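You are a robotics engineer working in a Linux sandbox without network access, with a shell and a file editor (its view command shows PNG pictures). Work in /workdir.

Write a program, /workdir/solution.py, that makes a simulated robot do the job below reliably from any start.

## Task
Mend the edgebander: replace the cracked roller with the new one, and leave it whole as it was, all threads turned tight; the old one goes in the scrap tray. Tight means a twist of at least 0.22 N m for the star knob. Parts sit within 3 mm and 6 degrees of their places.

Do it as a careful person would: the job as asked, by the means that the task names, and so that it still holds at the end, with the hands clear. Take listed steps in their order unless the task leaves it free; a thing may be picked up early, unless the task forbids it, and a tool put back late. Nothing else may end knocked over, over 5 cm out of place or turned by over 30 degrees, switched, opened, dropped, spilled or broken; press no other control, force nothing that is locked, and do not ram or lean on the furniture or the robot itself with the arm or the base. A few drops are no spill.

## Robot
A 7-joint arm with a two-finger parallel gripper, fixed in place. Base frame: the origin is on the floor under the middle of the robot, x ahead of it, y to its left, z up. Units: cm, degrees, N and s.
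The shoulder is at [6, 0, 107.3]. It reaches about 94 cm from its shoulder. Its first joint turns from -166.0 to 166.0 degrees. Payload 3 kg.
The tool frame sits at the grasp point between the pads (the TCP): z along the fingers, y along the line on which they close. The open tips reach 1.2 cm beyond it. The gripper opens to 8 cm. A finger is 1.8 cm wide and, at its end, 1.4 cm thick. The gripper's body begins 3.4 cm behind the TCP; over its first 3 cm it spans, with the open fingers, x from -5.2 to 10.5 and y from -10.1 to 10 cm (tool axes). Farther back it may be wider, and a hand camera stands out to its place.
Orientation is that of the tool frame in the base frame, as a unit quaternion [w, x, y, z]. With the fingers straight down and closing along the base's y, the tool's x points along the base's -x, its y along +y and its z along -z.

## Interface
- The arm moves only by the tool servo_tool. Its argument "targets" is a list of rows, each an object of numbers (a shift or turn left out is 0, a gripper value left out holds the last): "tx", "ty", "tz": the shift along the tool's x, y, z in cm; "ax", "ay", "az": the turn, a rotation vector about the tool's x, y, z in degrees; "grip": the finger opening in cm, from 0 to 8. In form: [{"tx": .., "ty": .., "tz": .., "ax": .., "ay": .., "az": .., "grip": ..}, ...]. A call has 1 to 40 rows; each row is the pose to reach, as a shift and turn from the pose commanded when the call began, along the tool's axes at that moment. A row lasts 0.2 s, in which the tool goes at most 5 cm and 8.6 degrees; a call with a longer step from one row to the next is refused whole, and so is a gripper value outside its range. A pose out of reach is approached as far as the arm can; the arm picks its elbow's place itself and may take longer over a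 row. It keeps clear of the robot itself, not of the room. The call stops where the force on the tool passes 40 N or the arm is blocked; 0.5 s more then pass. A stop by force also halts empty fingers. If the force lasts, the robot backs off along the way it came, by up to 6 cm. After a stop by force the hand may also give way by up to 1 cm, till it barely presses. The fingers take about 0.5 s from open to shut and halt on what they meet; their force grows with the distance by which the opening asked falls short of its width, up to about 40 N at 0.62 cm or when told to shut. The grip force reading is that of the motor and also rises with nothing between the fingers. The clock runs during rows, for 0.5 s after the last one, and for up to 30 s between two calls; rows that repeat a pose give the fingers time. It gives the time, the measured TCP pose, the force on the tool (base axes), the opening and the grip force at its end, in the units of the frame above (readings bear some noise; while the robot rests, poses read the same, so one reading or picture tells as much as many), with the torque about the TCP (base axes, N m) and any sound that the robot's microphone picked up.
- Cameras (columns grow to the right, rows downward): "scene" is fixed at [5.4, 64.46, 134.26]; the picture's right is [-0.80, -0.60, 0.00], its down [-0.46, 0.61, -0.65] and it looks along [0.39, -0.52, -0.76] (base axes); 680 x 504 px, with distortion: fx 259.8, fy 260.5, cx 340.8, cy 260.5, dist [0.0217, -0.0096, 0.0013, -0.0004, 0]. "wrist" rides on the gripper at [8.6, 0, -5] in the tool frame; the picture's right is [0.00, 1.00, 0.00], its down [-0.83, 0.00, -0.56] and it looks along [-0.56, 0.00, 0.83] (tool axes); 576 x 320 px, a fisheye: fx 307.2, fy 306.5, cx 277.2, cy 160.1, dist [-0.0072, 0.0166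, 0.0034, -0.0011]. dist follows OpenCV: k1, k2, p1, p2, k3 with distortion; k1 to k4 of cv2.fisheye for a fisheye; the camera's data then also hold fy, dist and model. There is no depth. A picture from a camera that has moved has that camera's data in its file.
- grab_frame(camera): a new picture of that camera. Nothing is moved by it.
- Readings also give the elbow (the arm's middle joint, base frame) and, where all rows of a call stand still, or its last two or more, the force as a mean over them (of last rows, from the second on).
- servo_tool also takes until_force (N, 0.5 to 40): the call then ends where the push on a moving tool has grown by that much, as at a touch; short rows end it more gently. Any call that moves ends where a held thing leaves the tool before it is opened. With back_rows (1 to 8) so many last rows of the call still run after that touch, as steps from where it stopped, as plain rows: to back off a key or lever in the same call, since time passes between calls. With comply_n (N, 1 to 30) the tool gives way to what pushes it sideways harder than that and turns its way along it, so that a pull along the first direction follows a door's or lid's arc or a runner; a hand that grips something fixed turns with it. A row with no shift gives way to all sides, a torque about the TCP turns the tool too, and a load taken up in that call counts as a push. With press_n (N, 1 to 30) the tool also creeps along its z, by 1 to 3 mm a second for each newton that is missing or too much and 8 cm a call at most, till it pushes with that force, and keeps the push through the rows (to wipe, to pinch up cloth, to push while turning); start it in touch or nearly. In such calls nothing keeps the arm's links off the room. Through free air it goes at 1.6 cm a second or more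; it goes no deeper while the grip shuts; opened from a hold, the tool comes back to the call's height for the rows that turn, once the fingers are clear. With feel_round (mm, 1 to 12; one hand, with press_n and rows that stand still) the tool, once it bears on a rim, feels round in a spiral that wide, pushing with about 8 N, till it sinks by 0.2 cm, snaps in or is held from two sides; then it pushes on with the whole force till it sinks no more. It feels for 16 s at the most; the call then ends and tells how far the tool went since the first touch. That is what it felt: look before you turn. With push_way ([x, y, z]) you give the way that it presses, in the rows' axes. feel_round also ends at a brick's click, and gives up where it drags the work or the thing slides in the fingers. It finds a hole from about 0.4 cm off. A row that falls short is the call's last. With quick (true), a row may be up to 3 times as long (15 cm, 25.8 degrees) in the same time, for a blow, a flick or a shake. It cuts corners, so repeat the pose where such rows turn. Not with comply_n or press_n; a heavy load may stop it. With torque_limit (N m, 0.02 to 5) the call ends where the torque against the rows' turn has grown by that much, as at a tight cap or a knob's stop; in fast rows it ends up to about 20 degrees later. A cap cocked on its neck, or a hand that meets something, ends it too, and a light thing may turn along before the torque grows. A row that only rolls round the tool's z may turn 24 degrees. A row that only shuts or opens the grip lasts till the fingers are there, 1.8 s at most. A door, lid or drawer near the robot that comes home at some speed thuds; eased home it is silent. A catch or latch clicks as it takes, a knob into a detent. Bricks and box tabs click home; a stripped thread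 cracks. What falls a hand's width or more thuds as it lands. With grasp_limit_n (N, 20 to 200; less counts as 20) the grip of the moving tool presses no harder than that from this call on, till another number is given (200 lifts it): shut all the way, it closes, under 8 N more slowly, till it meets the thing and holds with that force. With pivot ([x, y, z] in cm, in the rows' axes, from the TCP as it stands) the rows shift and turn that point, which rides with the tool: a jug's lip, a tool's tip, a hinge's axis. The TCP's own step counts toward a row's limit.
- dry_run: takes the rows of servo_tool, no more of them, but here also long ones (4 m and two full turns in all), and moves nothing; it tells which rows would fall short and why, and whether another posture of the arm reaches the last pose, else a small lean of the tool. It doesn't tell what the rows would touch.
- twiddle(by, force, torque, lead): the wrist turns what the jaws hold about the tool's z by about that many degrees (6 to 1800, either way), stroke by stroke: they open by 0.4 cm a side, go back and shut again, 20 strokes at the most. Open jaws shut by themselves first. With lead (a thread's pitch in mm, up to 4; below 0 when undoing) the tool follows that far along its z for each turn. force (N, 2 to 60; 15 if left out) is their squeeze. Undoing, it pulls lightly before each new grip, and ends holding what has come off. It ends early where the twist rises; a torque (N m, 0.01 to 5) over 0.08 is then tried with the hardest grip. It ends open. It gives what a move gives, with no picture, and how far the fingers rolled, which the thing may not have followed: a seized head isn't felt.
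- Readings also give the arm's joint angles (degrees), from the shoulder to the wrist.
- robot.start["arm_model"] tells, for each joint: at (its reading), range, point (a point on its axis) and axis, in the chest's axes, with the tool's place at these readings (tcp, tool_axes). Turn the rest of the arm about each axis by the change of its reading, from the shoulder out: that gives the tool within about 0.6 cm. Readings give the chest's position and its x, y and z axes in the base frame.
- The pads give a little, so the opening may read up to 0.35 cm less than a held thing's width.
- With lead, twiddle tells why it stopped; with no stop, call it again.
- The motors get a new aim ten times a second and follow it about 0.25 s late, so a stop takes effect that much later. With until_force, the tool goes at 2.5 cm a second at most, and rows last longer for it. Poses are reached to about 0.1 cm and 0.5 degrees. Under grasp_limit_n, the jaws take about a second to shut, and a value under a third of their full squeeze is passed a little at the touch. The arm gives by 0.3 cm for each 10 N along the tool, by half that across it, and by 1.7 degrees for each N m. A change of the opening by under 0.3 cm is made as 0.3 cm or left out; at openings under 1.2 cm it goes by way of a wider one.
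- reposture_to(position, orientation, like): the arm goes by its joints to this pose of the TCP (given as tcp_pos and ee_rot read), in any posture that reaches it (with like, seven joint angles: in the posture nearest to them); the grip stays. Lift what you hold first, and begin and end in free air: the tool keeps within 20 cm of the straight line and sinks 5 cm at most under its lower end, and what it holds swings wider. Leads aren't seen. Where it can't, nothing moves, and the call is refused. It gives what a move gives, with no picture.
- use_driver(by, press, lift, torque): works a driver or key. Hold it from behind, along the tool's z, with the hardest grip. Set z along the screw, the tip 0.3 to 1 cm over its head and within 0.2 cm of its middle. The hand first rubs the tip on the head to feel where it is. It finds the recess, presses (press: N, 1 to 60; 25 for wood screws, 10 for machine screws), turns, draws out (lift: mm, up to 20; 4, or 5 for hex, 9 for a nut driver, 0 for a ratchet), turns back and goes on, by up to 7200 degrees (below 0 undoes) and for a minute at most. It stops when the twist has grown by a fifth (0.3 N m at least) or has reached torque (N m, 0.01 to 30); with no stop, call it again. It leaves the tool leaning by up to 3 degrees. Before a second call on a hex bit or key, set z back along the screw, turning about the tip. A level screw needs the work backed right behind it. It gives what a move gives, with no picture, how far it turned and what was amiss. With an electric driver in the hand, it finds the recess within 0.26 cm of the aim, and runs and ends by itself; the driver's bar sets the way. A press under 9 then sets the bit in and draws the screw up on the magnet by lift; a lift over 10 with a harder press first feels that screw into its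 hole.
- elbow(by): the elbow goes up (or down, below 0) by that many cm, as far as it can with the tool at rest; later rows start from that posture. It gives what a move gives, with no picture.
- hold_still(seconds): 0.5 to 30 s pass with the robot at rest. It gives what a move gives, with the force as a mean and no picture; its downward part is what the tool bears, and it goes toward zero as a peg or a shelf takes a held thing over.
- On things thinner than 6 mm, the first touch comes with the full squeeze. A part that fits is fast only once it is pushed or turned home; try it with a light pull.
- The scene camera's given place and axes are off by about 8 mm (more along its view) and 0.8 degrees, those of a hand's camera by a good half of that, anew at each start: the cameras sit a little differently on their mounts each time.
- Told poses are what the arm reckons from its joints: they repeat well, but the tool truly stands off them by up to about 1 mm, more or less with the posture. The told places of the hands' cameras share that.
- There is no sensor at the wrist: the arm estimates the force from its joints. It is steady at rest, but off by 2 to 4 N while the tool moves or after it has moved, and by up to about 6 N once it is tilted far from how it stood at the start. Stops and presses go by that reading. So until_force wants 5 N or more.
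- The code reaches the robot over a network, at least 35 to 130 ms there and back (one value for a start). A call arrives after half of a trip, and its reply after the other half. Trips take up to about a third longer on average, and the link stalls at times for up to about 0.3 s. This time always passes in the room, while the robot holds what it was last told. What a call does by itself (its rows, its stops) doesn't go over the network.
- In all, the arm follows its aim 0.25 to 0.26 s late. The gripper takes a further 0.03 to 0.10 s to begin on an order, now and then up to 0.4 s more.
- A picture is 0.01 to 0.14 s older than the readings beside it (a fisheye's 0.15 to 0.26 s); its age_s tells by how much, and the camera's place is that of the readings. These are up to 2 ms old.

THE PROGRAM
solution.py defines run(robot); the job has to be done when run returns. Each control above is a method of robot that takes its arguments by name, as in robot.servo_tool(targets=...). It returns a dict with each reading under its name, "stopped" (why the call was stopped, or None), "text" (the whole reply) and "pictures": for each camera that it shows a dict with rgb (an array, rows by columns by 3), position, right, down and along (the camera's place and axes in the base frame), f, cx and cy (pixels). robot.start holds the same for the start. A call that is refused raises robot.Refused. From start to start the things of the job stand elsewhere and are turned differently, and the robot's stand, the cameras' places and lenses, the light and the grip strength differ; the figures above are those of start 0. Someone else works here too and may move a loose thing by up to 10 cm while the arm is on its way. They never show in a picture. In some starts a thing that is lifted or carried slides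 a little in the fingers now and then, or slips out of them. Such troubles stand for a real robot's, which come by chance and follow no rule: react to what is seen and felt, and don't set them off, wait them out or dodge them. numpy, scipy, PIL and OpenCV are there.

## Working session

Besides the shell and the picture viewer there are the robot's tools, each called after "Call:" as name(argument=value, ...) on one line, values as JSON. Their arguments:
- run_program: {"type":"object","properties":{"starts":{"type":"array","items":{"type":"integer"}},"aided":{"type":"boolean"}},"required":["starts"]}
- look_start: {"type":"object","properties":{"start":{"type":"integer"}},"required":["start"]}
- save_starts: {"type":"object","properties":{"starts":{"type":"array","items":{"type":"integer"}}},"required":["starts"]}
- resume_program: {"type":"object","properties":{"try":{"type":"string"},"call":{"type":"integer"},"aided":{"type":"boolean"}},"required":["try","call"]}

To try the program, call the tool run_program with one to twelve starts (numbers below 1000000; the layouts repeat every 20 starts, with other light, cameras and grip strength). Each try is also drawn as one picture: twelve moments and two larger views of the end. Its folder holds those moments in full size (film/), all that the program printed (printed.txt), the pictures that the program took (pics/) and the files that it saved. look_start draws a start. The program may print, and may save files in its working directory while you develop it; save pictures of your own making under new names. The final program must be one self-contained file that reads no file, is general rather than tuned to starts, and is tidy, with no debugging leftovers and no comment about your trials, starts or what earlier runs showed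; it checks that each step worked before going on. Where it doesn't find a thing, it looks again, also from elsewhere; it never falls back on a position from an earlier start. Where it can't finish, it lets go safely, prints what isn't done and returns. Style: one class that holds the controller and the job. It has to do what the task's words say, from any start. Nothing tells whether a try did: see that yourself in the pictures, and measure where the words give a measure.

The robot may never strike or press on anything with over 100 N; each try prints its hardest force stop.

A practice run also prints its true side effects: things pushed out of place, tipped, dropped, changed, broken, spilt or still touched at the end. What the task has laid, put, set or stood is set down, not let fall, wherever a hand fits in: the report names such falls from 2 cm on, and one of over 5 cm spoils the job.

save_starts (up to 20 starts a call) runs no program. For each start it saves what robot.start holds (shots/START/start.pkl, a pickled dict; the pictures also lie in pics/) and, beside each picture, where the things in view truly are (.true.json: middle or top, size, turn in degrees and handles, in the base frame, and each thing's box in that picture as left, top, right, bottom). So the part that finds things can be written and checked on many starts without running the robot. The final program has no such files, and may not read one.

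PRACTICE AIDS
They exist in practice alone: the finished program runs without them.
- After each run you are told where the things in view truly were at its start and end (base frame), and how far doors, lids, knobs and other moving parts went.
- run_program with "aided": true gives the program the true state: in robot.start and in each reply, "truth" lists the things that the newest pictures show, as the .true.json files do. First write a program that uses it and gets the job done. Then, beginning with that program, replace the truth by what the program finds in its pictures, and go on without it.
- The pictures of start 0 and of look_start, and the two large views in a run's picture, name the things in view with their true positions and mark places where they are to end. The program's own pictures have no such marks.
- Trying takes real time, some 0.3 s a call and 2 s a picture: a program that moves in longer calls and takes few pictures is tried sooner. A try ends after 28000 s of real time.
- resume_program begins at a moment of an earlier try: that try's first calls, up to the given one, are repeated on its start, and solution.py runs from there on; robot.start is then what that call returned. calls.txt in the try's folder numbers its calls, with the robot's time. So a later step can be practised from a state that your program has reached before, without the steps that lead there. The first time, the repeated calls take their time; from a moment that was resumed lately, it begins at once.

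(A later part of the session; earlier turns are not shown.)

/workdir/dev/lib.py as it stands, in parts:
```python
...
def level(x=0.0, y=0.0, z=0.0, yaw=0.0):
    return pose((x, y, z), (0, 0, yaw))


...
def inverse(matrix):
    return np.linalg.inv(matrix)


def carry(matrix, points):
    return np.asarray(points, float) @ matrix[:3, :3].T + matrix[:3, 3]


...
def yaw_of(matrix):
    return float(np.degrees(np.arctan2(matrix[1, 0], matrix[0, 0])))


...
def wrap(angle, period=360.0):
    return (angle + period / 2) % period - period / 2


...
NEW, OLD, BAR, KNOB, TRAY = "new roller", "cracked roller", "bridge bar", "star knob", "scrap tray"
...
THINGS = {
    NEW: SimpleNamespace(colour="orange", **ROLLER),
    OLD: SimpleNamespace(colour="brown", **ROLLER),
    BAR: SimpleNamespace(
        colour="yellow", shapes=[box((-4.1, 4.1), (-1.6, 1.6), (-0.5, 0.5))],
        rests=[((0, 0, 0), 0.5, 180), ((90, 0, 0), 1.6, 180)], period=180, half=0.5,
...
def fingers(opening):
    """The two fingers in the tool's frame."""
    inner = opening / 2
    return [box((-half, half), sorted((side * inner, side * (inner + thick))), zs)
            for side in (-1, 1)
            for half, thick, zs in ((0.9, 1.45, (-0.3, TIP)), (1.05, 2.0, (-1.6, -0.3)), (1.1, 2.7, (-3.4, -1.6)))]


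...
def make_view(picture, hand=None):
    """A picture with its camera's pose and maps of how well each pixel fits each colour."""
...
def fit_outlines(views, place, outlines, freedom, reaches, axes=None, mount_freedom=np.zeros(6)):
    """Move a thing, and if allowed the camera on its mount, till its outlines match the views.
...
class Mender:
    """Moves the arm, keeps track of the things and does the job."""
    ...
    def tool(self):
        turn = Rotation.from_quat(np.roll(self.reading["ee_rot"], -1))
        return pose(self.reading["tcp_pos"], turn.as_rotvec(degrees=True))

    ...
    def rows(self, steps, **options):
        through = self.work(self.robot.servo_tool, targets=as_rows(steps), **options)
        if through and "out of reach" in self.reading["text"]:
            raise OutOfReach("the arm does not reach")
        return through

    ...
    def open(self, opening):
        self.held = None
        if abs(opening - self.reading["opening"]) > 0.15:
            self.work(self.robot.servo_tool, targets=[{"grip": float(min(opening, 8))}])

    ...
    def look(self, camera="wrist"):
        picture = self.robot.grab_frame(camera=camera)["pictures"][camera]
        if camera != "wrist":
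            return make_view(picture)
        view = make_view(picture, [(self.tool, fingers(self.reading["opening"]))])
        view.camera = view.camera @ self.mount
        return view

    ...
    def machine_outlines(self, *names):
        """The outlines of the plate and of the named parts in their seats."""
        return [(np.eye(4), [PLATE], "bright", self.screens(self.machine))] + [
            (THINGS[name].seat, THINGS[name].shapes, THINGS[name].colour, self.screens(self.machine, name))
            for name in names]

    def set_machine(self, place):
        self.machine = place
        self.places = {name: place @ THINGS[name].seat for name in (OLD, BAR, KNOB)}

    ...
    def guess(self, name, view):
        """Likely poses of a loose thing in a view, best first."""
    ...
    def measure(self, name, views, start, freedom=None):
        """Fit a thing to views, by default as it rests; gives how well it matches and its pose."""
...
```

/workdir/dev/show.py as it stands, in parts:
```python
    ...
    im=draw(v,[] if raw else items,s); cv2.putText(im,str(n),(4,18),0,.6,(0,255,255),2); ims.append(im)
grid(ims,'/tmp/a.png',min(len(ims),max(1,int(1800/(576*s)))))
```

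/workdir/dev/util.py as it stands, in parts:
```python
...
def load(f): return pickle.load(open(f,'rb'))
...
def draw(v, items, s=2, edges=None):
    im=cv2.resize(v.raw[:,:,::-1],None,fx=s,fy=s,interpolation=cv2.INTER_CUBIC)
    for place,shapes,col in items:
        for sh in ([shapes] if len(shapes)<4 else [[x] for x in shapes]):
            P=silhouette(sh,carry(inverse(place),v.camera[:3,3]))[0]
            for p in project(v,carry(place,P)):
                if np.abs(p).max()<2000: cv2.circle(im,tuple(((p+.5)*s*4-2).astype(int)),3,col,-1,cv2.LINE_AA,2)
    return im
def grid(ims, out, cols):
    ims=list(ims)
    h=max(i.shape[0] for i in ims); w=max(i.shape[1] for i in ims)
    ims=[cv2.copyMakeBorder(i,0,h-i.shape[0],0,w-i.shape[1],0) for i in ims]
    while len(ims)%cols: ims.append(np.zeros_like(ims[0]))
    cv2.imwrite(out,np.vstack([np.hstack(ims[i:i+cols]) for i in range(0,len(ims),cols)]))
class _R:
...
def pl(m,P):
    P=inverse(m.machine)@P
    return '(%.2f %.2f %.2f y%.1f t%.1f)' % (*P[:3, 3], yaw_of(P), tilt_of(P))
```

Call:
run_program(starts=[224,225,226,227,228,229,230,231,232,233,234,235], aided=false)

```text
start 224: the program ran to its end; ended at 682 s after 228 calls; force stops 0; side effects: none; picture: runs/027_start224/film.png
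truly, at the start (base frame, cm): roller middle [53.2, -29.0, 76.1], turned 127.0 degrees; bridge bar middle [35.4, -43.9, 81.6], turned -135.0 degrees; star knob middle [33.7, -42.1, 83.2], turned -135.0 degrees; cracked roller middle [33.7, -42.1, 78.9], turned -135.0 degrees; scrap top [62.2, -14.1, 74.4], turned -135.0 degrees; scrap tray middle [62.2, -14.1, 75.4], turned -135.0 degrees
truly, at the end (base frame, cm): roller middle [33.7, -42.2, 78.9], turned 126.0 degrees; bridge bar middle [35.4, -43.9, 81.6], turned -135.0 degrees; star knob middle [33.7, -42.1, 83.2], turned -18.0 degrees; cracked roller middle [62.5, -14.4, 76.5], turned -135.0 degrees; scrap top [62.2, -14.1, 74.4], turned -135.0 degrees; scrap tray middle [62.2, -14.1, 75.4], turned -135.0 degrees; edgebander leaflet middle [73.8, -46.5, 87.3], turned -116.0 degrees
The edgebander is mended.

start 225: the program ran to its end; ended at 685 s after 228 calls; force stops 0; side effects: none; picture: runs/027_start225/film.png
truly, at the start (base frame, cm): roller middle [24.3, 54.0, 76.1], turned -152.0 degrees; bridge bar middle [47.4, 46.1, 81.6], turned -45.0 degrees; star knob middle [45.7, 44.3, 83.2], turned -45.0 degrees; cracked roller middle [45.7, 44.3, 78.9], turned -45.0 degrees; scrap top [15.9, 63.4, 74.4], turned 171.0 degrees; scrap tray middle [15.9, 63.4, 75.4], turned 171.0 degrees
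truly, at the end (base frame, cm): roller middle [45.7, 44.3, 78.9], turned -122.0 degrees; bridge bar middle [47.4, 46.0, 81.6], turned -45.0 degrees; star knob middle [45.7, 44.3, 83.2], turned 73.0 degrees; cracked roller middle [15.9, 63.4, 76.5], turned -45.0 degrees; scrap top [15.9, 63.4, 74.4], turned 171.0 degrees; scrap tray middle [15.9, 63.4, 75.4], turned 171.0 degrees
The edgebander is mended.

start 226: the program ran to its end; ended at 696 s after 227 calls; force stops 0; side effects: none; picture: runs/027_start226/film.png
truly, at the start (base frame, cm): roller middle [23.1, 58.7, 76.1], turned -168.0 degrees; bridge bar middle [43.9, 42.5, 81.6], turned -45.0 degrees; star knob middle [42.1, 40.7, 83.2], turned -45.0 degrees; cracked roller middle [42.1, 40.7, 78.9], turned -45.0 degrees; scrap top [14.1, 69.3, 74.4], turned -45.0 degrees; screw foot middle [51.8, 21.0, 75.6], turned -45.0 degrees; screw foot middle [57.8, 27.0, 75.6], turned -45.0 degrees; screw foot middle [63.9, 33.0, 75.6], turned -45.0 degrees; leg socket middle [57.8, 15.1, 75.7], turned -51.0 degrees; leg socket middle [63.8, 21.1, 75.7], turned -47.0 degrees; screw foot middle [69.9, 39.0, 75.6], turned -45.0 degrees; leg socket middle [69.8, 27.1, 75.7], turned -43.0 degrees; leg socket middle [75.8, 33.1, 75.7], turned -39.0 degrees
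truly, at the end (base frame, cm): roller middle [42.2, 40.7, 78.9], turned -168.0 degrees; bridge bar middle [43.9, 42.5, 81.6], turned -45.0 degrees; star knob middle [42.1, 40.7, 83.2], turned 129.0 degrees; cracked roller middle [14.4, 69.6, 76.5], turned -45.0 degrees; scrap top [14.1, 69.3, 74.4], turned -45.0 degrees; scrap tray middle [14.1, 69.3, 75.4], turned -45.0 degrees; edgebander leaflet middle [36.8, 76.4, 87.3], turned -50.0 degrees
The edgebander is mended.

start 227: the program ran to its end; ended at 679 s after 225 calls; force stops 0; side effects: none; picture: runs/027_start227/film.png
truly, at the start (base frame, cm): roller middle [29.4, 49.7, 76.1], turned -14.0 degrees; bridge bar middle [51.0, 35.4, 81.6], turned -45.0 degrees; star knob middle [49.2, 33.7, 83.2], turned -45.0 degrees; cracked roller middle [49.2, 33.7, 78.9], turned -45.0 degrees; scrap top [21.2, 62.2, 74.4], turned -45.0 degrees; screw foot middle [58.9, 13.9, 75.6], turned -45.0 degrees; leg socket middle [64.8, 8.0, 75.7], turned -51.0 degrees; screw foot middle [64.9, 19.9, 75.6], turned -45.0 degrees; leg socket middle [70.9, 14.0, 75.7], turned -47.0 degrees; screw foot middle [70.9, 26.0, 75.6], turned -45.0 degrees; leg socket middle [76.9, 20.0, 75.7], turned -43.0 degrees
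truly, at the end (base frame, cm): roller middle [49.2, 33.6, 78.9], turned -15.0 degrees; bridge bar middle [51.0, 35.4, 81.6], turned -45.0 degrees; star knob middle [49.2, 33.7, 83.2], turned 134.0 degrees; cracked roller middle [21.4, 62.5, 76.5], turned -45.0 degrees; scrap top [21.2, 62.2, 74.4], turned -45.0 degrees; scrap tray middle [21.2, 62.2, 75.4], turned -45.0 degrees; edgebander leaflet middle [55.5, 59.0, 87.3], turned -43.0 degrees
The edgebander is mended.

start 228: the program ran to its end; ended at 701 s after 244 calls; force stops 0; side effects: none; picture: runs/027_start228/film.png
truly, at the start (base frame, cm): roller middle [60.2, 17.1, 76.1], turned 44.0 degrees; bridge bar middle [66.1, -11.0, 81.6], turned -90.0 degrees; star knob middle [63.6, -11.0, 83.2], turned -90.0 degrees; cracked roller middle [63.6, -11.0, 78.9], turned -90.0 degrees; scrap top [64.0, 29.0, 74.4], turned -90.0 degrees; screw foot middle [56.5, -31.8, 75.6], turned -90.0 degrees; screw foot middle [65.0, -31.8, 75.6], turned -90.0 degrees
truly, at the end (base frame, cm): roller middle [63.6, -11.0, 78.9], turned 65.0 degrees; bridge bar middle [66.1, -11.0, 81.6], turned -90.0 degrees; star knob middle [63.6, -11.0, 83.2], turned 88.0 degrees; cracked roller middle [64.3, 29.0, 76.5], turned -90.0 degrees; scrap top [64.0, 29.0, 74.4], turned -90.0 degrees; scrap tray middle [64.0, 29.0, 75.4], turned -90.0 degrees; edgebander leaflet middle [97.8, 19.1, 87.3], turned -84.0 degrees
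Setback in the step 'fit the new roller': the new roller is no longer where it was.
The edgebander is mended.

start 229: the program ran to its end; ended at 706 s after 229 calls; force stops 0; side effects: none; picture: runs/027_start229/film.png
truly, at the start (base frame, cm): roller middle [39.7, 58.5, 76.1], turned -85.0 degrees; bridge bar middle [54.5, 39.0, 81.6], turned -45.0 degrees; star knob middle [52.8, 37.2, 83.2], turned -45.0 degrees; cracked roller middle [52.8, 37.2, 78.9], turned -45.0 degrees; scrap top [24.7, 65.8, 74.4], turned -45.0 degrees; screw foot middle [62.4, 17.5, 75.6], turned -45.0 degrees; leg socket middle [68.4, 11.5, 75.7], turned -51.0 degrees; screw foot middle [68.4, 23.5, 75.6], turned -45.0 degrees; leg socket middle [74.4, 17.5, 75.7], turned -47.0 degrees
truly, at the end (base frame, cm): roller middle [52.8, 37.2, 78.9], turned -85.0 degrees; bridge bar middle [54.5, 38.9, 81.6], turned -45.0 degrees; star knob middle [52.7, 37.2, 83.2], turned 132.0 degrees; cracked roller middle [25.0, 66.2, 76.5], turned -45.0 degrees; scrap top [24.7, 65.8, 74.4], turned -45.0 degrees; scrap tray middle [24.7, 65.8, 75.4], turned -45.0 degrees; edgebander leaflet middle [54.6, 73.6, 87.3], turned -38.0 degrees
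The edgebander is mended.

start 230: the program ran to its end; ended at 718 s after 255 calls; force stops 0; side effects: none; picture: runs/027_start230/film.png
truly, at the start (base frame, cm): roller middle [39.7, 67.9, 76.1], turned -3.0 degrees; bridge bar middle [47.4, 46.1, 81.6], turned -45.0 degrees; star knob middle [45.7, 44.3, 83.2], turned -45.0 degrees; cracked roller middle [45.7, 44.3, 78.9], turned -45.0 degrees; scrap top [17.6, 72.8, 74.4], turned -45.0 degrees; screw foot middle [55.4, 24.6, 75.6], turned -45.0 degrees; leg socket middle [61.3, 18.6, 75.7], turned -51.0 degrees
truly, at the end (base frame, cm): roller middle [45.7, 44.3, 78.9], turned -2.0 degrees; bridge bar middle [47.4, 46.1, 81.6], turned -45.0 degrees; star knob middle [45.7, 44.3, 83.2], turned 133.0 degrees; cracked roller middle [18.0, 73.2, 76.5], turned -45.0 degrees; scrap top [17.6, 72.8, 74.4], turned -45.0 degrees; scrap tray middle [17.6, 72.8, 75.4], turned -45.0 degrees; edgebander leaflet middle [58.5, 77.2, 87.3], turned -32.0 degrees
Setback in the step 'find the scrap tray': the scrap tray is nowhere to be seen.
The edgebander is mended.

start 231: the program ran to its end; ended at 711 s after 226 calls; force stops 0; side effects: none; picture: runs/027_start231/film.png
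truly, at the start (base frame, cm): roller middle [-0.5, 56.4, 76.1], turned 128.0 degrees; bridge bar middle [33.3, 39.0, 81.6], turned -45.0 degrees; star knob middle [31.5, 37.2, 83.2], turned -45.0 degrees; cracked roller middle [31.5, 37.2, 78.9], turned -45.0 degrees; scrap top [3.5, 65.8, 74.4], turned -45.0 degrees; scrap tray middle [3.5, 65.8, 75.4], turned -45.0 degrees
truly, at the end (base frame, cm): roller middle [31.5, 37.2, 78.9], turned 129.0 degrees; bridge bar middle [33.3, 39.0, 81.6], turned -45.0 degrees; star knob middle [31.5, 37.2, 83.2], turned 73.0 degrees; cracked roller middle [3.8, 66.1, 76.5], turned -45.0 degrees; scrap top [3.5, 65.8, 74.4], turned -45.0 degrees; scrap tray middle [3.5, 65.8, 75.4], turned -45.0 degrees; edgebander leaflet middle [41.2, 70.5, 87.3], turned -62.0 degrees
The edgebander is mended.

start 232: the program ran to its end; ended at 685 s after 239 calls; force stops 0; side effects: none; picture: runs/027_start232/film.png
truly, at the start (base frame, cm): roller middle [20.5, 55.4, 76.1], turned 50.0 degrees; bridge bar middle [51.0, 42.5, 81.6], turned -45.0 degrees; star knob middle [49.2, 40.7, 83.2], turned -45.0 degrees; cracked roller middle [49.2, 40.7, 78.9], turned -45.0 degrees; scrap top [31.6, 65.4, 74.4], turned 154.0 degrees; scrap tray middle [31.6, 65.4, 75.4], turned 154.0 degrees; screw foot middle [58.9, 21.0, 75.6], turned -45.0 degrees
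truly, at the end (base frame, cm): roller middle [49.2, 40.7, 78.9], turned 46.0 degrees; bridge bar middle [51.0, 42.5, 81.6], turned -45.0 degrees; star knob middle [49.2, 40.7, 83.2], turned 72.0 degrees; cracked roller middle [31.6, 65.7, 76.5], turned -45.0 degrees; scrap top [31.6, 65.4, 74.4], turned 154.0 degrees; scrap tray middle [31.6, 65.4, 75.4], turned 154.0 degrees; edgebander leaflet middle [48.1, 81.8, 87.3], turned -58.0 degrees
Setback in the step 'fit the new roller': the new roller is no longer where it was.
The edgebander is mended.

start 233: the program ran to its end; ended at 452 s after 183 calls; force stops 1, the hardest at 40 N; side effects: none; picture: runs/027_start233/film.png
truly, at the start (base frame, cm): roller middle [19.9, 46.4, 76.1], turned 120.0 degrees; bridge bar middle [47.4, 39.0, 81.6], turned -45.0 degrees; star knob middle [45.7, 37.2, 83.2], turned -45.0 degrees; cracked roller middle [45.7, 37.2, 78.9], turned -45.0 degrees; scrap top [17.7, 65.8, 74.4], turned -45.0 degrees; screw foot middle [55.4, 17.5, 75.6], turned -45.0 degrees; leg socket middle [61.3, 11.5, 75.7], turned -51.0 degrees; screw foot middle [61.4, 23.5, 75.6], turned -45.0 degrees; leg socket middle [67.3, 17.5, 75.7], turned -47.0 degrees
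truly, at the end (base frame, cm): roller middle [19.9, 46.4, 76.1], turned 120.0 degrees; bridge bar middle [51.4, 49.4, 74.5], turned 168.0 degrees; star knob middle [48.0, 26.0, 77.5], turned 105.0 degrees; cracked roller middle [45.7, 37.2, 78.9], turned -45.0 degrees; scrap top [17.7, 65.8, 74.4], turned -45.0 degrees; edgebander leaflet middle [55.8, 68.5, 87.3], turned -38.0 degrees; screw foot middle [73.4, 35.5, 75.6], turned -45.0 degrees; screw foot middle [67.4, 29.5, 75.6], turned -45.0 degrees; screw foot middle [61.4, 23.5, 75.6], turned -45.0 degrees; screw foot middle [55.4, 17.5, 75.6], turned -45.0 degrees; leg socket middle [79.3, 29.6, 75.7], turned -39.0 degrees; leg socket middle [73.3, 23.5, 75.7], turned -43.0 degrees; scrap tray middle [17.7, 65.8, 75.4], turned -45.0 degrees; leg socket middle [67.3, 17.5, 75.7], turned -47.0 degrees; leg socket middle [61.3, 11.5, 75.7], turned -51.0 degrees
Setback in the step 'take off the bridge bar': the bridge bar slipped out of the fingers.
Setback in the step 'take off the bridge bar': the bridge bar lay too close to something.
Setback in the step 'take off the bridge bar': the bridge bar lay too close to something.
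Setback in the step 'take off the bridge bar': the bridge bar lay too close to something.
Setback in the step 'take off the bridge bar': the hand did not get through (stopped in row 5: the force on the tool changed by as much as was asked; the commanded pose now lies on the row's line, as far along as the tool got).
Setback in the step 'take off the bridge bar': the hand did not get through (stopped in row 8: the force on the tool changed by as much as was asked; the commanded pose now lies on the row's line, as far along as the tool got).
Not done: take off the bridge bar; put the cracked roller in the scrap tray; fit the new roller; fit the bridge bar; screw the star knob tight; see that the cracked roller is still in the tray.

start 234: the program ran to its end; ended at 718 s after 243 calls; force stops 1, the hardest at 40 N; side effects: none; picture: runs/027_start234/film.png
truly, at the start (base frame, cm): roller middle [29.6, 42.9, 76.1], turned -10.0 degrees; bridge bar middle [47.4, 24.8, 81.6], turned -45.0 degrees; star knob middle [45.7, 23.1, 83.2], turned -45.0 degrees; cracked roller middle [45.7, 23.1, 78.9], turned -45.0 degrees; scrap top [17.7, 51.6, 74.4], turned -45.0 degrees; scrap tray middle [17.7, 51.6, 75.4], turned -45.0 degrees; edgebander leaflet middle [42.1, 59.3, 87.3], turned -53.0 degrees
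truly, at the end (base frame, cm): roller middle [45.7, 23.1, 78.9], turned -26.0 degrees; bridge bar middle [47.4, 24.8, 81.6], turned -45.0 degrees; star knob middle [45.7, 23.1, 83.2], turned 135.0 degrees; cracked roller middle [18.0, 51.8, 76.5], turned -45.0 degrees; scrap top [17.7, 51.6, 74.4], turned -45.0 degrees; scrap tray middle [17.7, 51.6, 75.4], turned -45.0 degrees; edgebander leaflet middle [42.1, 59.3, 87.3], turned -53.0 degrees
Setback in the step 'fit the new roller': the new roller is no longer where it was.
The edgebander is mended.

start 235: the program ran to its end; ended at 688 s after 227 calls; force stops 0; side effects: none; picture: runs/027_start235/film.png
truly, at the start (base frame, cm): roller middle [13.6, 53.7, 76.1], turned 152.0 degrees; bridge bar middle [43.9, 42.5, 81.6], turned -45.0 degrees; star knob middle [42.1, 40.7, 83.2], turned -45.0 degrees; cracked roller middle [42.1, 40.7, 78.9], turned -45.0 degrees; scrap top [25.4, 60.8, 74.4], turned 10.0 degrees; scrap tray middle [25.4, 60.8, 75.4], turned 10.0 degrees; screw foot middle [51.8, 21.0, 75.6], turned -45.0 degrees
truly, at the end (base frame, cm): roller middle [42.1, 40.7, 78.9], turned 152.0 degrees; bridge bar middle [44.0, 42.5, 81.6], turned -45.0 degrees; star knob middle [42.1, 40.7, 83.2], turned 132.0 degrees; cracked roller middle [25.5, 60.8, 76.5], turned -45.0 degrees; scrap top [25.4, 60.8, 74.4], turned 10.0 degrees; scrap tray middle [25.4, 60.8, 75.4], turned 10.0 degrees; edgebander leaflet middle [50.3, 72.0, 87.3], turned -29.0 degrees
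The edgebander is mended.
```

View /workdir/runs/027_start233/film.png

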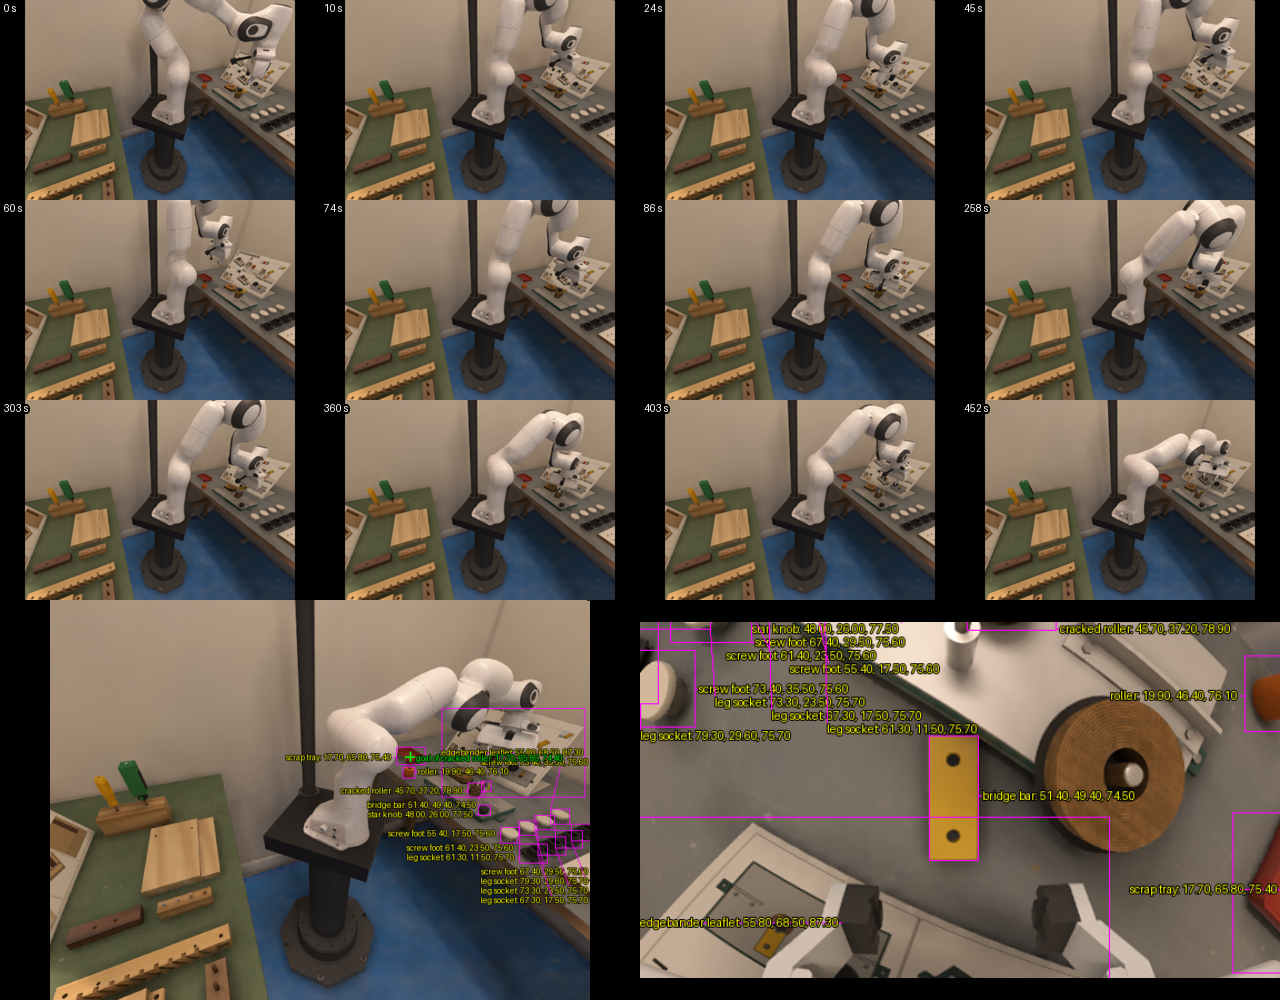

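```bash
cd /workdir && sed -n '72,183p' runs/027_start233/calls.txt | sed 's/servo_tool/s/; s/grab_frame/G/; s/ s / /' | tr '\n' ';'; echo; ls runs/027_start233/pics | grep png | tr '\n' ' '; echo; ls runs/027_start230/pics | grep png | head -40 | tr '\n' ' '
```

```text
72 280.1 s;73 281.7 s;74 284.9 s;75 285.9 s;76 285.9 G;77 287.3 s;78 289.0 s;79 289.1 G;80 289.3 dry_run;81 290.3 s;82 291.4 s;83 291.5 G;84 293.8 s;85 293.9 G;86 296.6 s;87 297.5 s;88 298.5 s;89 299.5 s;90 301.3 s;91 303.4 s;92 303.7 dry_run;93 304.9 s;94 306.6 s;95 307.5 s;96 309.3 s;97 310.9 s;98 312.0 s;99 313.6 s;100 313.6 G;101 315.0 s;102 315.1 G;103 316.5 s;104 316.6 G;105 320.1 s;106 321.9 s;107 321.9 G;108 323.3 s;109 323.4 G;110 329.0 dry_run;111 329.3 dry_run;112 330.5 s;113 332.7 s;114 336.4 s;115 339.1 s;116 340.5 s;117 341.8 s;118 345.0 s;119 346.2 s;120 348.3 s;121 348.4 G;122 352.2 dry_run;123 352.4 dry_run;124 352.4 dry_run;125 352.8 dry_run;126 353.9 s;127 356.1 s;128 359.8 s;129 362.9 s;130 366.0 s;131 367.6 s;132 371.1 s;133 372.3 s;134 374.5 s;135 374.6 G;136 375.9 s;137 376.0 G;138 377.4 s;139 377.5 G;140 382.5 dry_run;141 383.7 s;142 385.1 s;143 388.7 s;144 392.8 s;145 395.9 s;146 397.5 s;147 401.6 s;148 402.8 s;149 404.1 s;150 404.2 G;151 405.6 s;152 405.6 G;153 407.2 s;154 407.3 G;155 409.2 dry_run;156 410.3 s;157 413.6 s;158 416.9 s;159 417.0 G;160 419.1 s;161 419.1 G;162 420.8 s;163 425.5 s;164 426.5 s;165 429.1 s;166 429.2 G;167 430.5 s;168 430.6 G;169 432.0 s;170 432.1 G;171 434.0 dry_run;172 434.1 dry_run;173 434.3 dry_run;174 434.4 dry_run;175 434.6 dry_run;176 436.0 s;177 438.8 s;178 442.1 s;179 442.1 G;180 444.2 s;181 444.3 G;182 446.6 s;183 451.8 s;
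000_scene.png 000_wrist.png 001_scene.png 005_wrist.png 008_wrist.png 012_wrist.png 015_wrist.png 017_wrist.png 020_wrist.png 023_wrist.png 034_wrist.png 035_scene.png 038_wrist.png 041_wrist.png 045_wrist.png 046_scene.png 050_wrist.png 052_wrist.png 056_wrist.png 061_wrist.png 064_wrist.png 093_wrist.png 097_wrist.png 101_wrist.png 103_wrist.png 119_wrist.png 121_wrist.png 123_wrist.png 127_wrist.png 129_wrist.png 142_wrist.png 157_wrist.png 159_wrist.png 161_wrist.png 174_wrist.png 176_wrist.png 178_wrist.png 183_wrist.png 185_wrist.png 191_wrist.png 193_wrist.png 195_wrist.png 204_wrist.png 206_wrist.png 
000_scene.png 000_wrist.png 001_scene.png 005_wrist.png 008_wrist.png 012_wrist.png 014_wrist.png 017_wrist.png 019_wrist.png 023_wrist.png 034_wrist.png 035_scene.png 039_wrist.png 041_wrist.png 045_wrist.png 046_scene.png 050_wrist.png 052_wrist.png 056_wrist.png 057_scene.png 059_wrist.png 060_scene.png 062_wrist.png 063_scene.png 066_wrist.png 067_scene.png 070_wrist.png 071_scene.png 076_wrist.png 077_scene.png 080_wrist.png 083_wrist.png 087_wrist.png 092_wrist.png 095_wrist.png 124_wrist.png 127_wrist.png 131_wrist.png 134_wrist.png 152_wrist.png 
```

```bash
cd /workdir && python3 - <<'EOF'
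import sys; sys.path.insert(0,'dev')
from util import *
import json
ims=[]
for n in (103,119,127,142,157,174,183,191,204):
    im=cv2.imread(f'runs/027_start233/pics/{n:03d}_wrist.png'); cv2.putText(im,str(n),(4,18),0,.6,(0,255,255),2); ims.append(im)
grid(ims,'/tmp/a.png',3)
ims=[]
for n in ('034_wrist','045_wrist','050_wrist','052_wrist','056_wrist','059_wrist','076_wrist','080_wrist','083_wrist'):
    im=cv2.imread(f'runs/027_start230/pics/{n}.png'); cv2.putText(im,str(n),(4,18),0,.6,(0,255,255),2); ims.append(im)
grid(ims,'/tmp/b.png',3)
EOF
```

```text
(no output)
```

View /tmp/a.png

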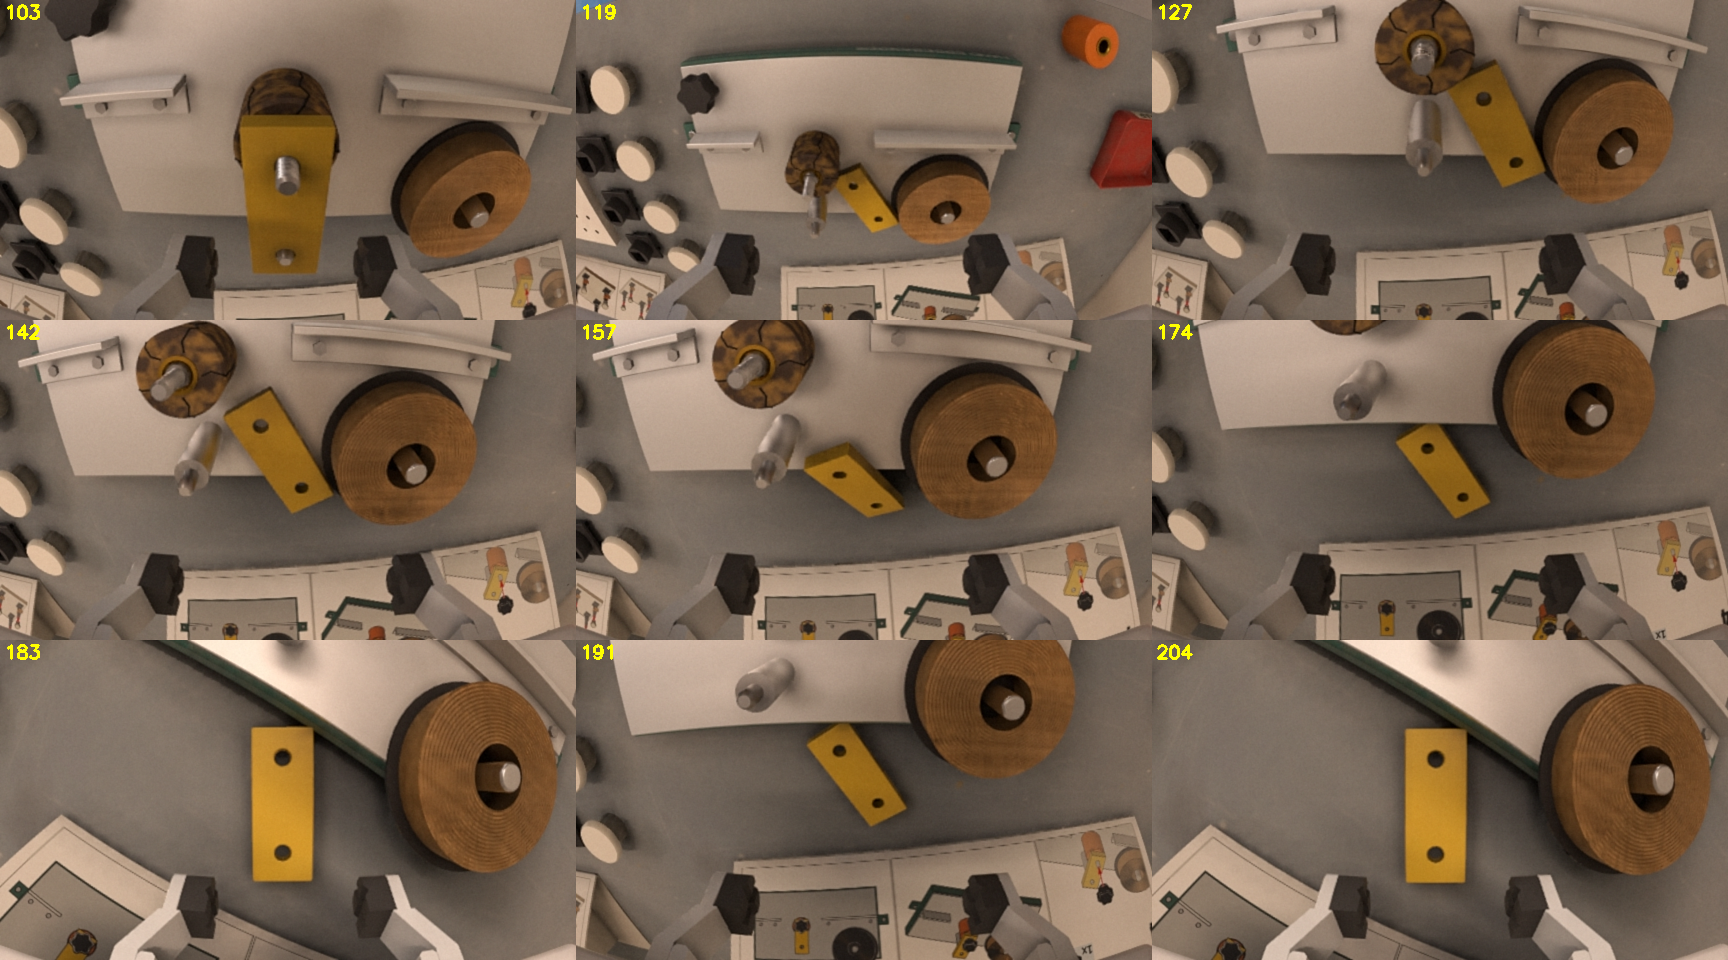

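View /tmp/b.png

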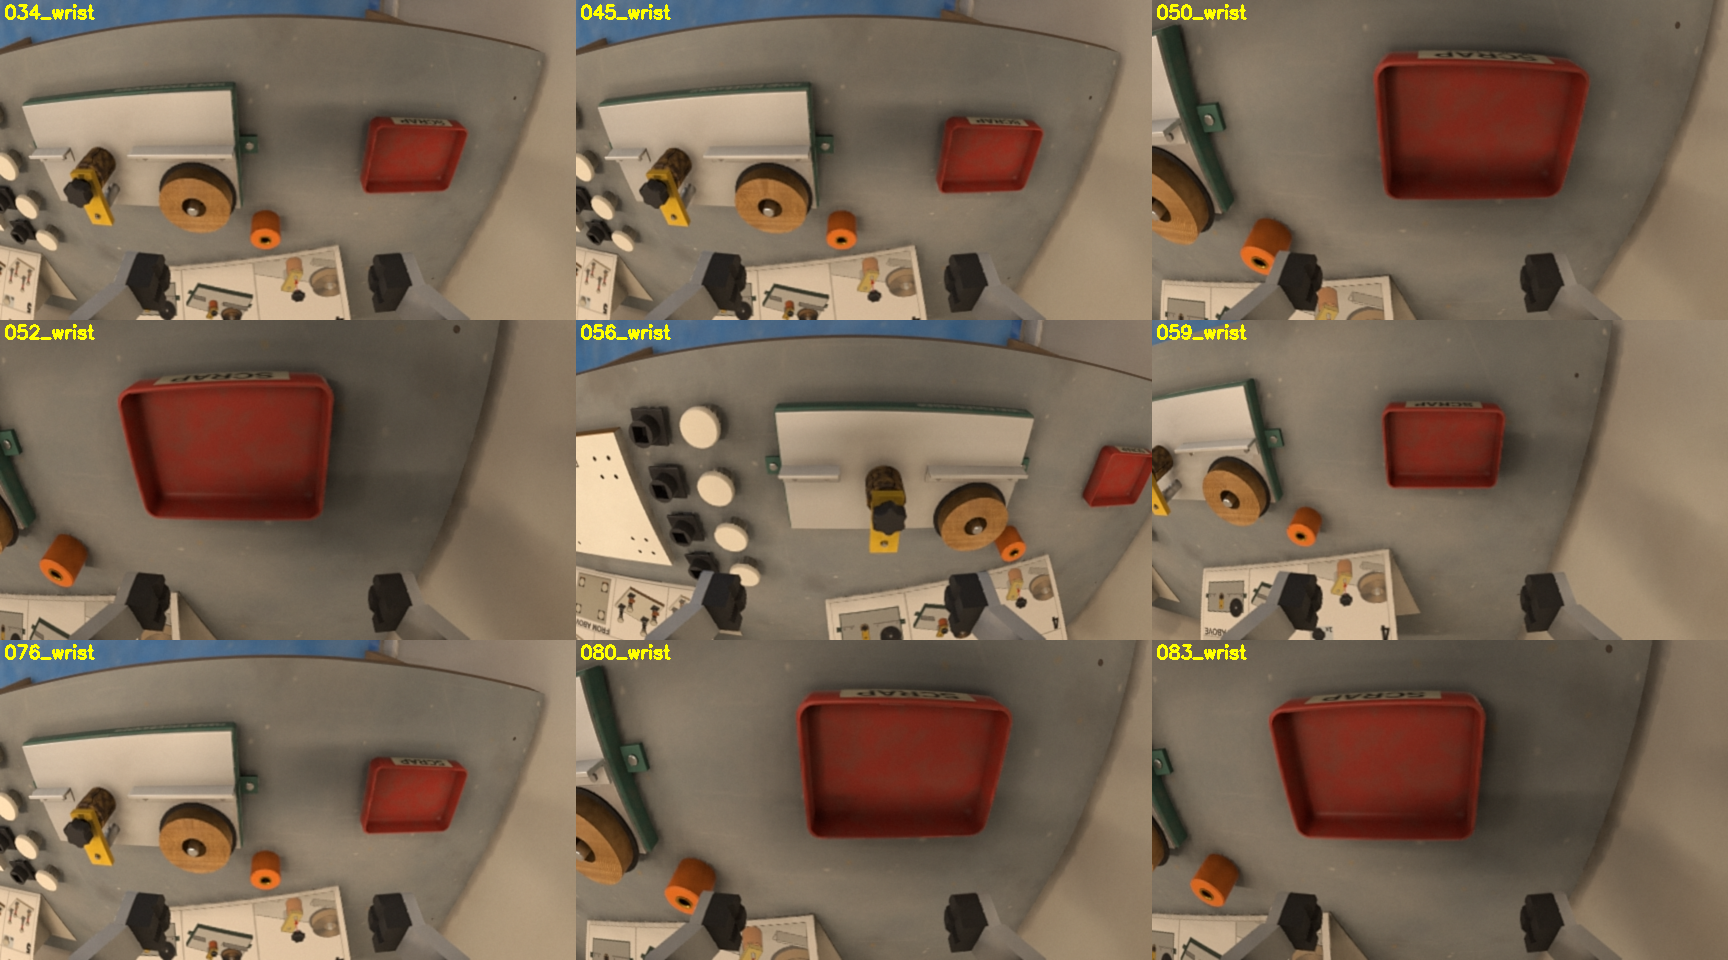

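```bash
cd /workdir && python3 - <<'EOF'
import sys,glob,json; sys.path.insert(0,'dev')
from util import *
seen={}
for f in sorted(glob.glob('runs/0[12]*_start*/p0[0-2]*.pkl')):
    s=int(f.split('start')[1].split('/')[0])%20
    if s in seen: continue
    d=load(f)
    if d.get('machine') is None or not d.get('truth') or np.allclose(d['mount'],np.eye(4)): continue
    for t in d['truth']:
        if 'leaflet' in t['name'] and 'edgeb' in t['name']:
            seen[s]=(carry(inverse(d['machine']),np.array(t['centre'],float)).round(1), round(wrap(t['yaw']+90-yaw_of(d['machine']))), {k:v for k,v in t.items() if k not in('name','centre','yaw','box')})
for s in sorted(seen): print(s,*seen[s])
vals=[]
for f in glob.glob('runs/0[12]*_start*/log.txt'):
    for l in open(f):
        if 'measure scrap tray' in l: vals.append(float(l.split()[3]))
print(len(vals), np.percentile(vals,[0,1,5,25,50,75,100]))
EOF
```

```text
0 [27.9 13.9 10.9] 18 {'size': [42.0, 19.3, 26.5], 'tilt': 0, 'foot_top_z': [74.0, 100.5]}
1 [31.7 28.9 10.9] 10 {'size': [42.0, 19.3, 26.5], 'tilt': 0, 'foot_top_z': [74.0, 100.5]}
2 [26.5  7.6 10.9] -11 {'size': [42.0, 19.3, 26.5], 'tilt': 0, 'foot_top_z': [74.0, 100.5]}
3 [27.4 16.9 10.9] 2 {'size': [42.0, 19.3, 26.5], 'tilt': 0, 'foot_top_z': [74.0, 100.5]}
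4 [31.4 25.5 10.8] 19 {'size': [42.0, 19.3, 26.5], 'tilt': 0, 'foot_top_z': [74.0, 100.5]}
5 [33.7 11.4 10.9] 4 {'size': [42.0, 19.3, 26.5], 'tilt': 0, 'foot_top_z': [74.0, 100.5]}
6 [21.5 29.  10.9] -5 {'size': [42.0, 19.3, 26.5], 'tilt': 0, 'foot_top_z': [74.0, 100.5]}
7 [22.5 13.5 10.9] 2 {'size': [42.0, 19.3, 26.5], 'tilt': 0, 'foot_top_z': [74.0, 100.5]}
8 [34.1 30.3 10.9] 6 {'size': [42.0, 19.3, 26.5], 'tilt': 0, 'foot_top_z': [74.0, 100.5]}
9 [27.  24.4 10.8] 7 {'size': [42.0, 19.3, 26.5], 'tilt': 0, 'foot_top_z': [74.0, 100.5]}
10 [32.4 14.1 10.8] 13 {'size': [42.0, 19.3, 26.5], 'tilt': 0, 'foot_top_z': [74.0, 100.5]}
11 [30.5 16.7 10.9] -17 {'size': [42.0, 19.3, 26.5], 'tilt': 0, 'foot_top_z': [74.0, 100.5]}
12 [28.2 29.9 10.9] -13 {'size': [42.0, 19.3, 26.5], 'tilt': 0, 'foot_top_z': [74.0, 100.5]}
13 [28.4 15.1 10.9] 6 {'size': [42.0, 19.3, 26.5], 'tilt': 0, 'foot_top_z': [74.0, 100.5]}
14 [23.2 28.1 10.9] -8 {'size': [42.0, 19.3, 26.5], 'tilt': 0, 'foot_top_z': [74.0, 100.5]}
15 [27.9 16.4 10.9] 16 {'size': [42.0, 19.3, 26.5], 'tilt': 0, 'foot_top_z': [74.0, 100.5]}
16 [26.3 17.6 10.8] -12 {'size': [42.0, 19.3, 26.5], 'tilt': 0, 'foot_top_z': [74.0, 100.5]}
17 [32.1 21.3 10.9] 9 {'size': [42.0, 19.3, 26.5], 'tilt': 0, 'foot_top_z': [74.0, 100.5]}
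18 [27.5 17.2 10.8] -9 {'size': [42.0, 19.3, 26.5], 'tilt': 0, 'foot_top_z': [74.0, 100.5]}
19 [27.1 18.3 10.9] 8 {'size': [42.0, 19.3, 26.5], 'tilt': 0, 'foot_top_z': [74.0, 100.5]}
312 [0.42   0.45   0.4655 0.62   0.65   0.68   0.92  ]
```

```bash
cd /workdir && cat > dev/replay.py <<'EOF'
"views from a clean run's pics/"
from util import *
import json
def pic_of(run, name):
    j=json.load(open(f'/workdir/runs/{run}/pics/{name}.json')); j['rgb']=cv2.imread(f'/workdir/runs/{run}/pics/{name}.png')[:,:,::-1].copy(); return j
def wrist_views(run):
    return sorted(f.split('/')[-1][:-4] for f in glob.glob(f'/workdir/runs/{run}/pics/*_wrist.png'))
def rebuild(run, knob, yaw):
    "Mender with machine and mount refitted from the survey's pictures"
    m=Mender(_R()); names=wrist_views(run)
    p0=pic_of(run,names[0]); cam0=make_view(p0).camera
    j=json.load(open(f'/workdir/runs/{run}/pics/{names[0]}.json'))
    told=np.eye(4); told[:3,:3]=Rotation.from_matrix(np.array([[0,1,0],[-.83,0,-.56],[-.56,0,.83]]).T).as_matrix(); told[:3,3]=(8.6,0,-5)
    def view(n, opening=8):
        p=pic_of(run,n); v=make_view(p); v.raw=p['rgb']
        if v.fisheye:
            v.tool=v.camera@inverse(told); v.hand=[(v.tool,fingers(opening))]; v.camera=v.camera@m.mount
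            q=Rotation.from_matrix(v.tool[:3,:3]).as_quat(); m.reading=dict(m.reading,tcp_pos=v.tool[:3,3],ee_rot=np.roll(q,1),opening=opening)
        return v
    m.set_machine(level(knob[0],knob[1],76.43,yaw))
    vs=[view(n) for n in names[2:8]]
    place,m.mount,match=fit_outlines(vs,m.machine,m.machine_outlines(BAR,KNOB),[1,1,0,0,0,3],(20,14,8,4,3,2.5),mount_freedom=[.4,.4,.6,.6,.6,.6])
    m.set_machine(place); print('machine',place[:3,3].round(2),round(match,2),m.mount[:3,3].round(2))
    return m,view
EOF
cd dev && python3 - <<'EOF'
from replay import *
m,view=rebuild('027_start230',(45.7,44.3),45)
ims=[]
for pair in (('050_wrist','052_wrist'),('080_wrist','083_wrist')):
    vs=[view(n) for n in pair]
    for v in vs:
        g=m.guess(TRAY,v); print([pl(m,p) for p in g])
        for p in g[:2]:
            mt,P=m.measure(TRAY,vs,p); print('  ',round(mt,2),pl(m,P))
    for v in vs:
        im=draw(v,[(P,THINGS[TRAY].shapes,(0,255,0))],1.5); ims.append(im)
grid(ims,'/tmp/a.png',2)
EOF
```

```text
Traceback (most recent call last):
  File "<stdin>", line 2, in <module>
  File "/workdir/dev/replay.py", line 10, in rebuild
    m=Mender(_R()); names=wrist_views(run)
             ^^
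NameError: name '_R' is not defined
```

View /tmp/a.png

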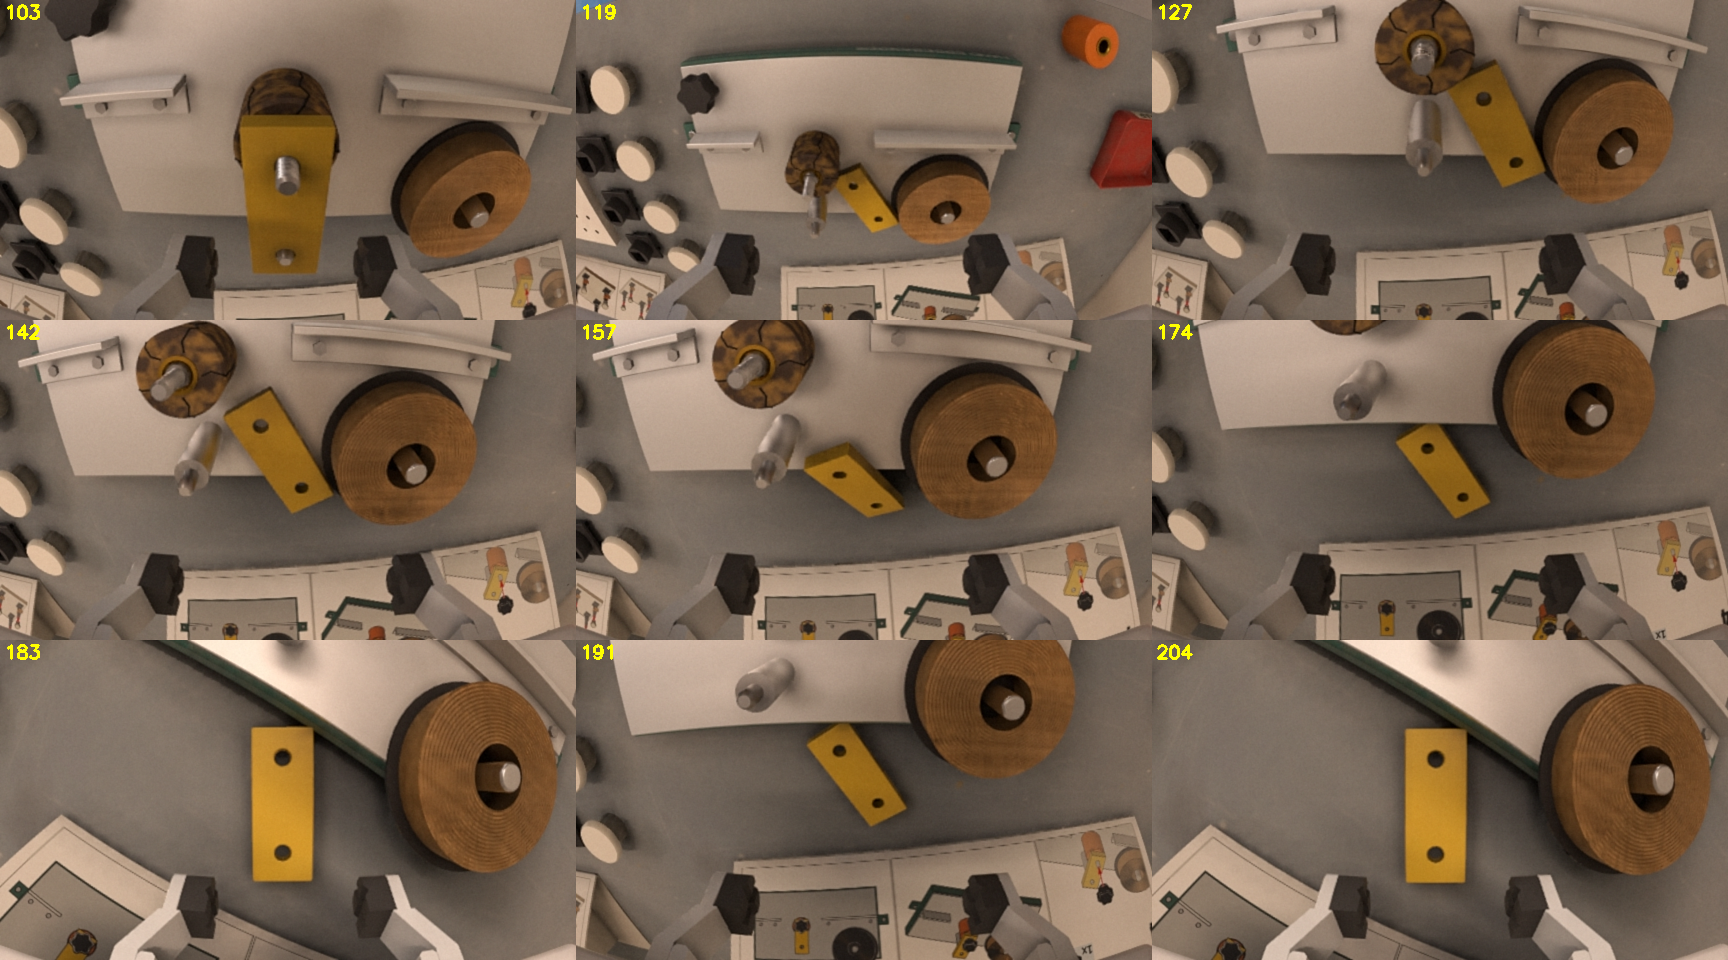

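```bash
cd /workdir/dev && sed -i 's/^import json$/import json\nfrom util import _R/' replay.py && python3 - <<'EOF'
from replay import *
m,view=rebuild('027_start230',(45.7,44.3),45)
ims=[]
for pair in (('050_wrist','052_wrist'),('080_wrist','083_wrist')):
    vs=[view(n) for n in pair]
    for v in vs:
        g=m.guess(TRAY,v); print([pl(m,p) for p in g])
        for p in g[:2]:
            mt,P=m.measure(TRAY,vs,p); print('  ',round(mt,2),pl(m,P))
    for v in vs:
        im=draw(v,[(P,THINGS[TRAY].shapes,(0,255,0))],2.5); ims.append(im[50:600,200:1200])
grid(ims[:2],'/tmp/a.png',2)
EOF
```

```text
machine [45.67 44.25 76.43] 0.92 [ 0.29 -0.55 -1.11]
['(0.56 40.04 -1.00 y84.9 t0.0)']
   0.37 (0.69 40.11 -1.05 y89.7 t0.0)
['(0.63 40.10 -1.00 y94.9 t0.0)']
   0.38 (0.69 40.11 -1.05 y89.8 t0.0)
['(0.56 40.04 -1.00 y84.9 t0.0)']
   0.46 (0.81 40.09 -1.02 y89.8 t0.0)
['(0.58 40.10 -1.00 y94.9 t0.0)']
   0.49 (0.86 40.09 -1.03 y90.1 t0.0)
```

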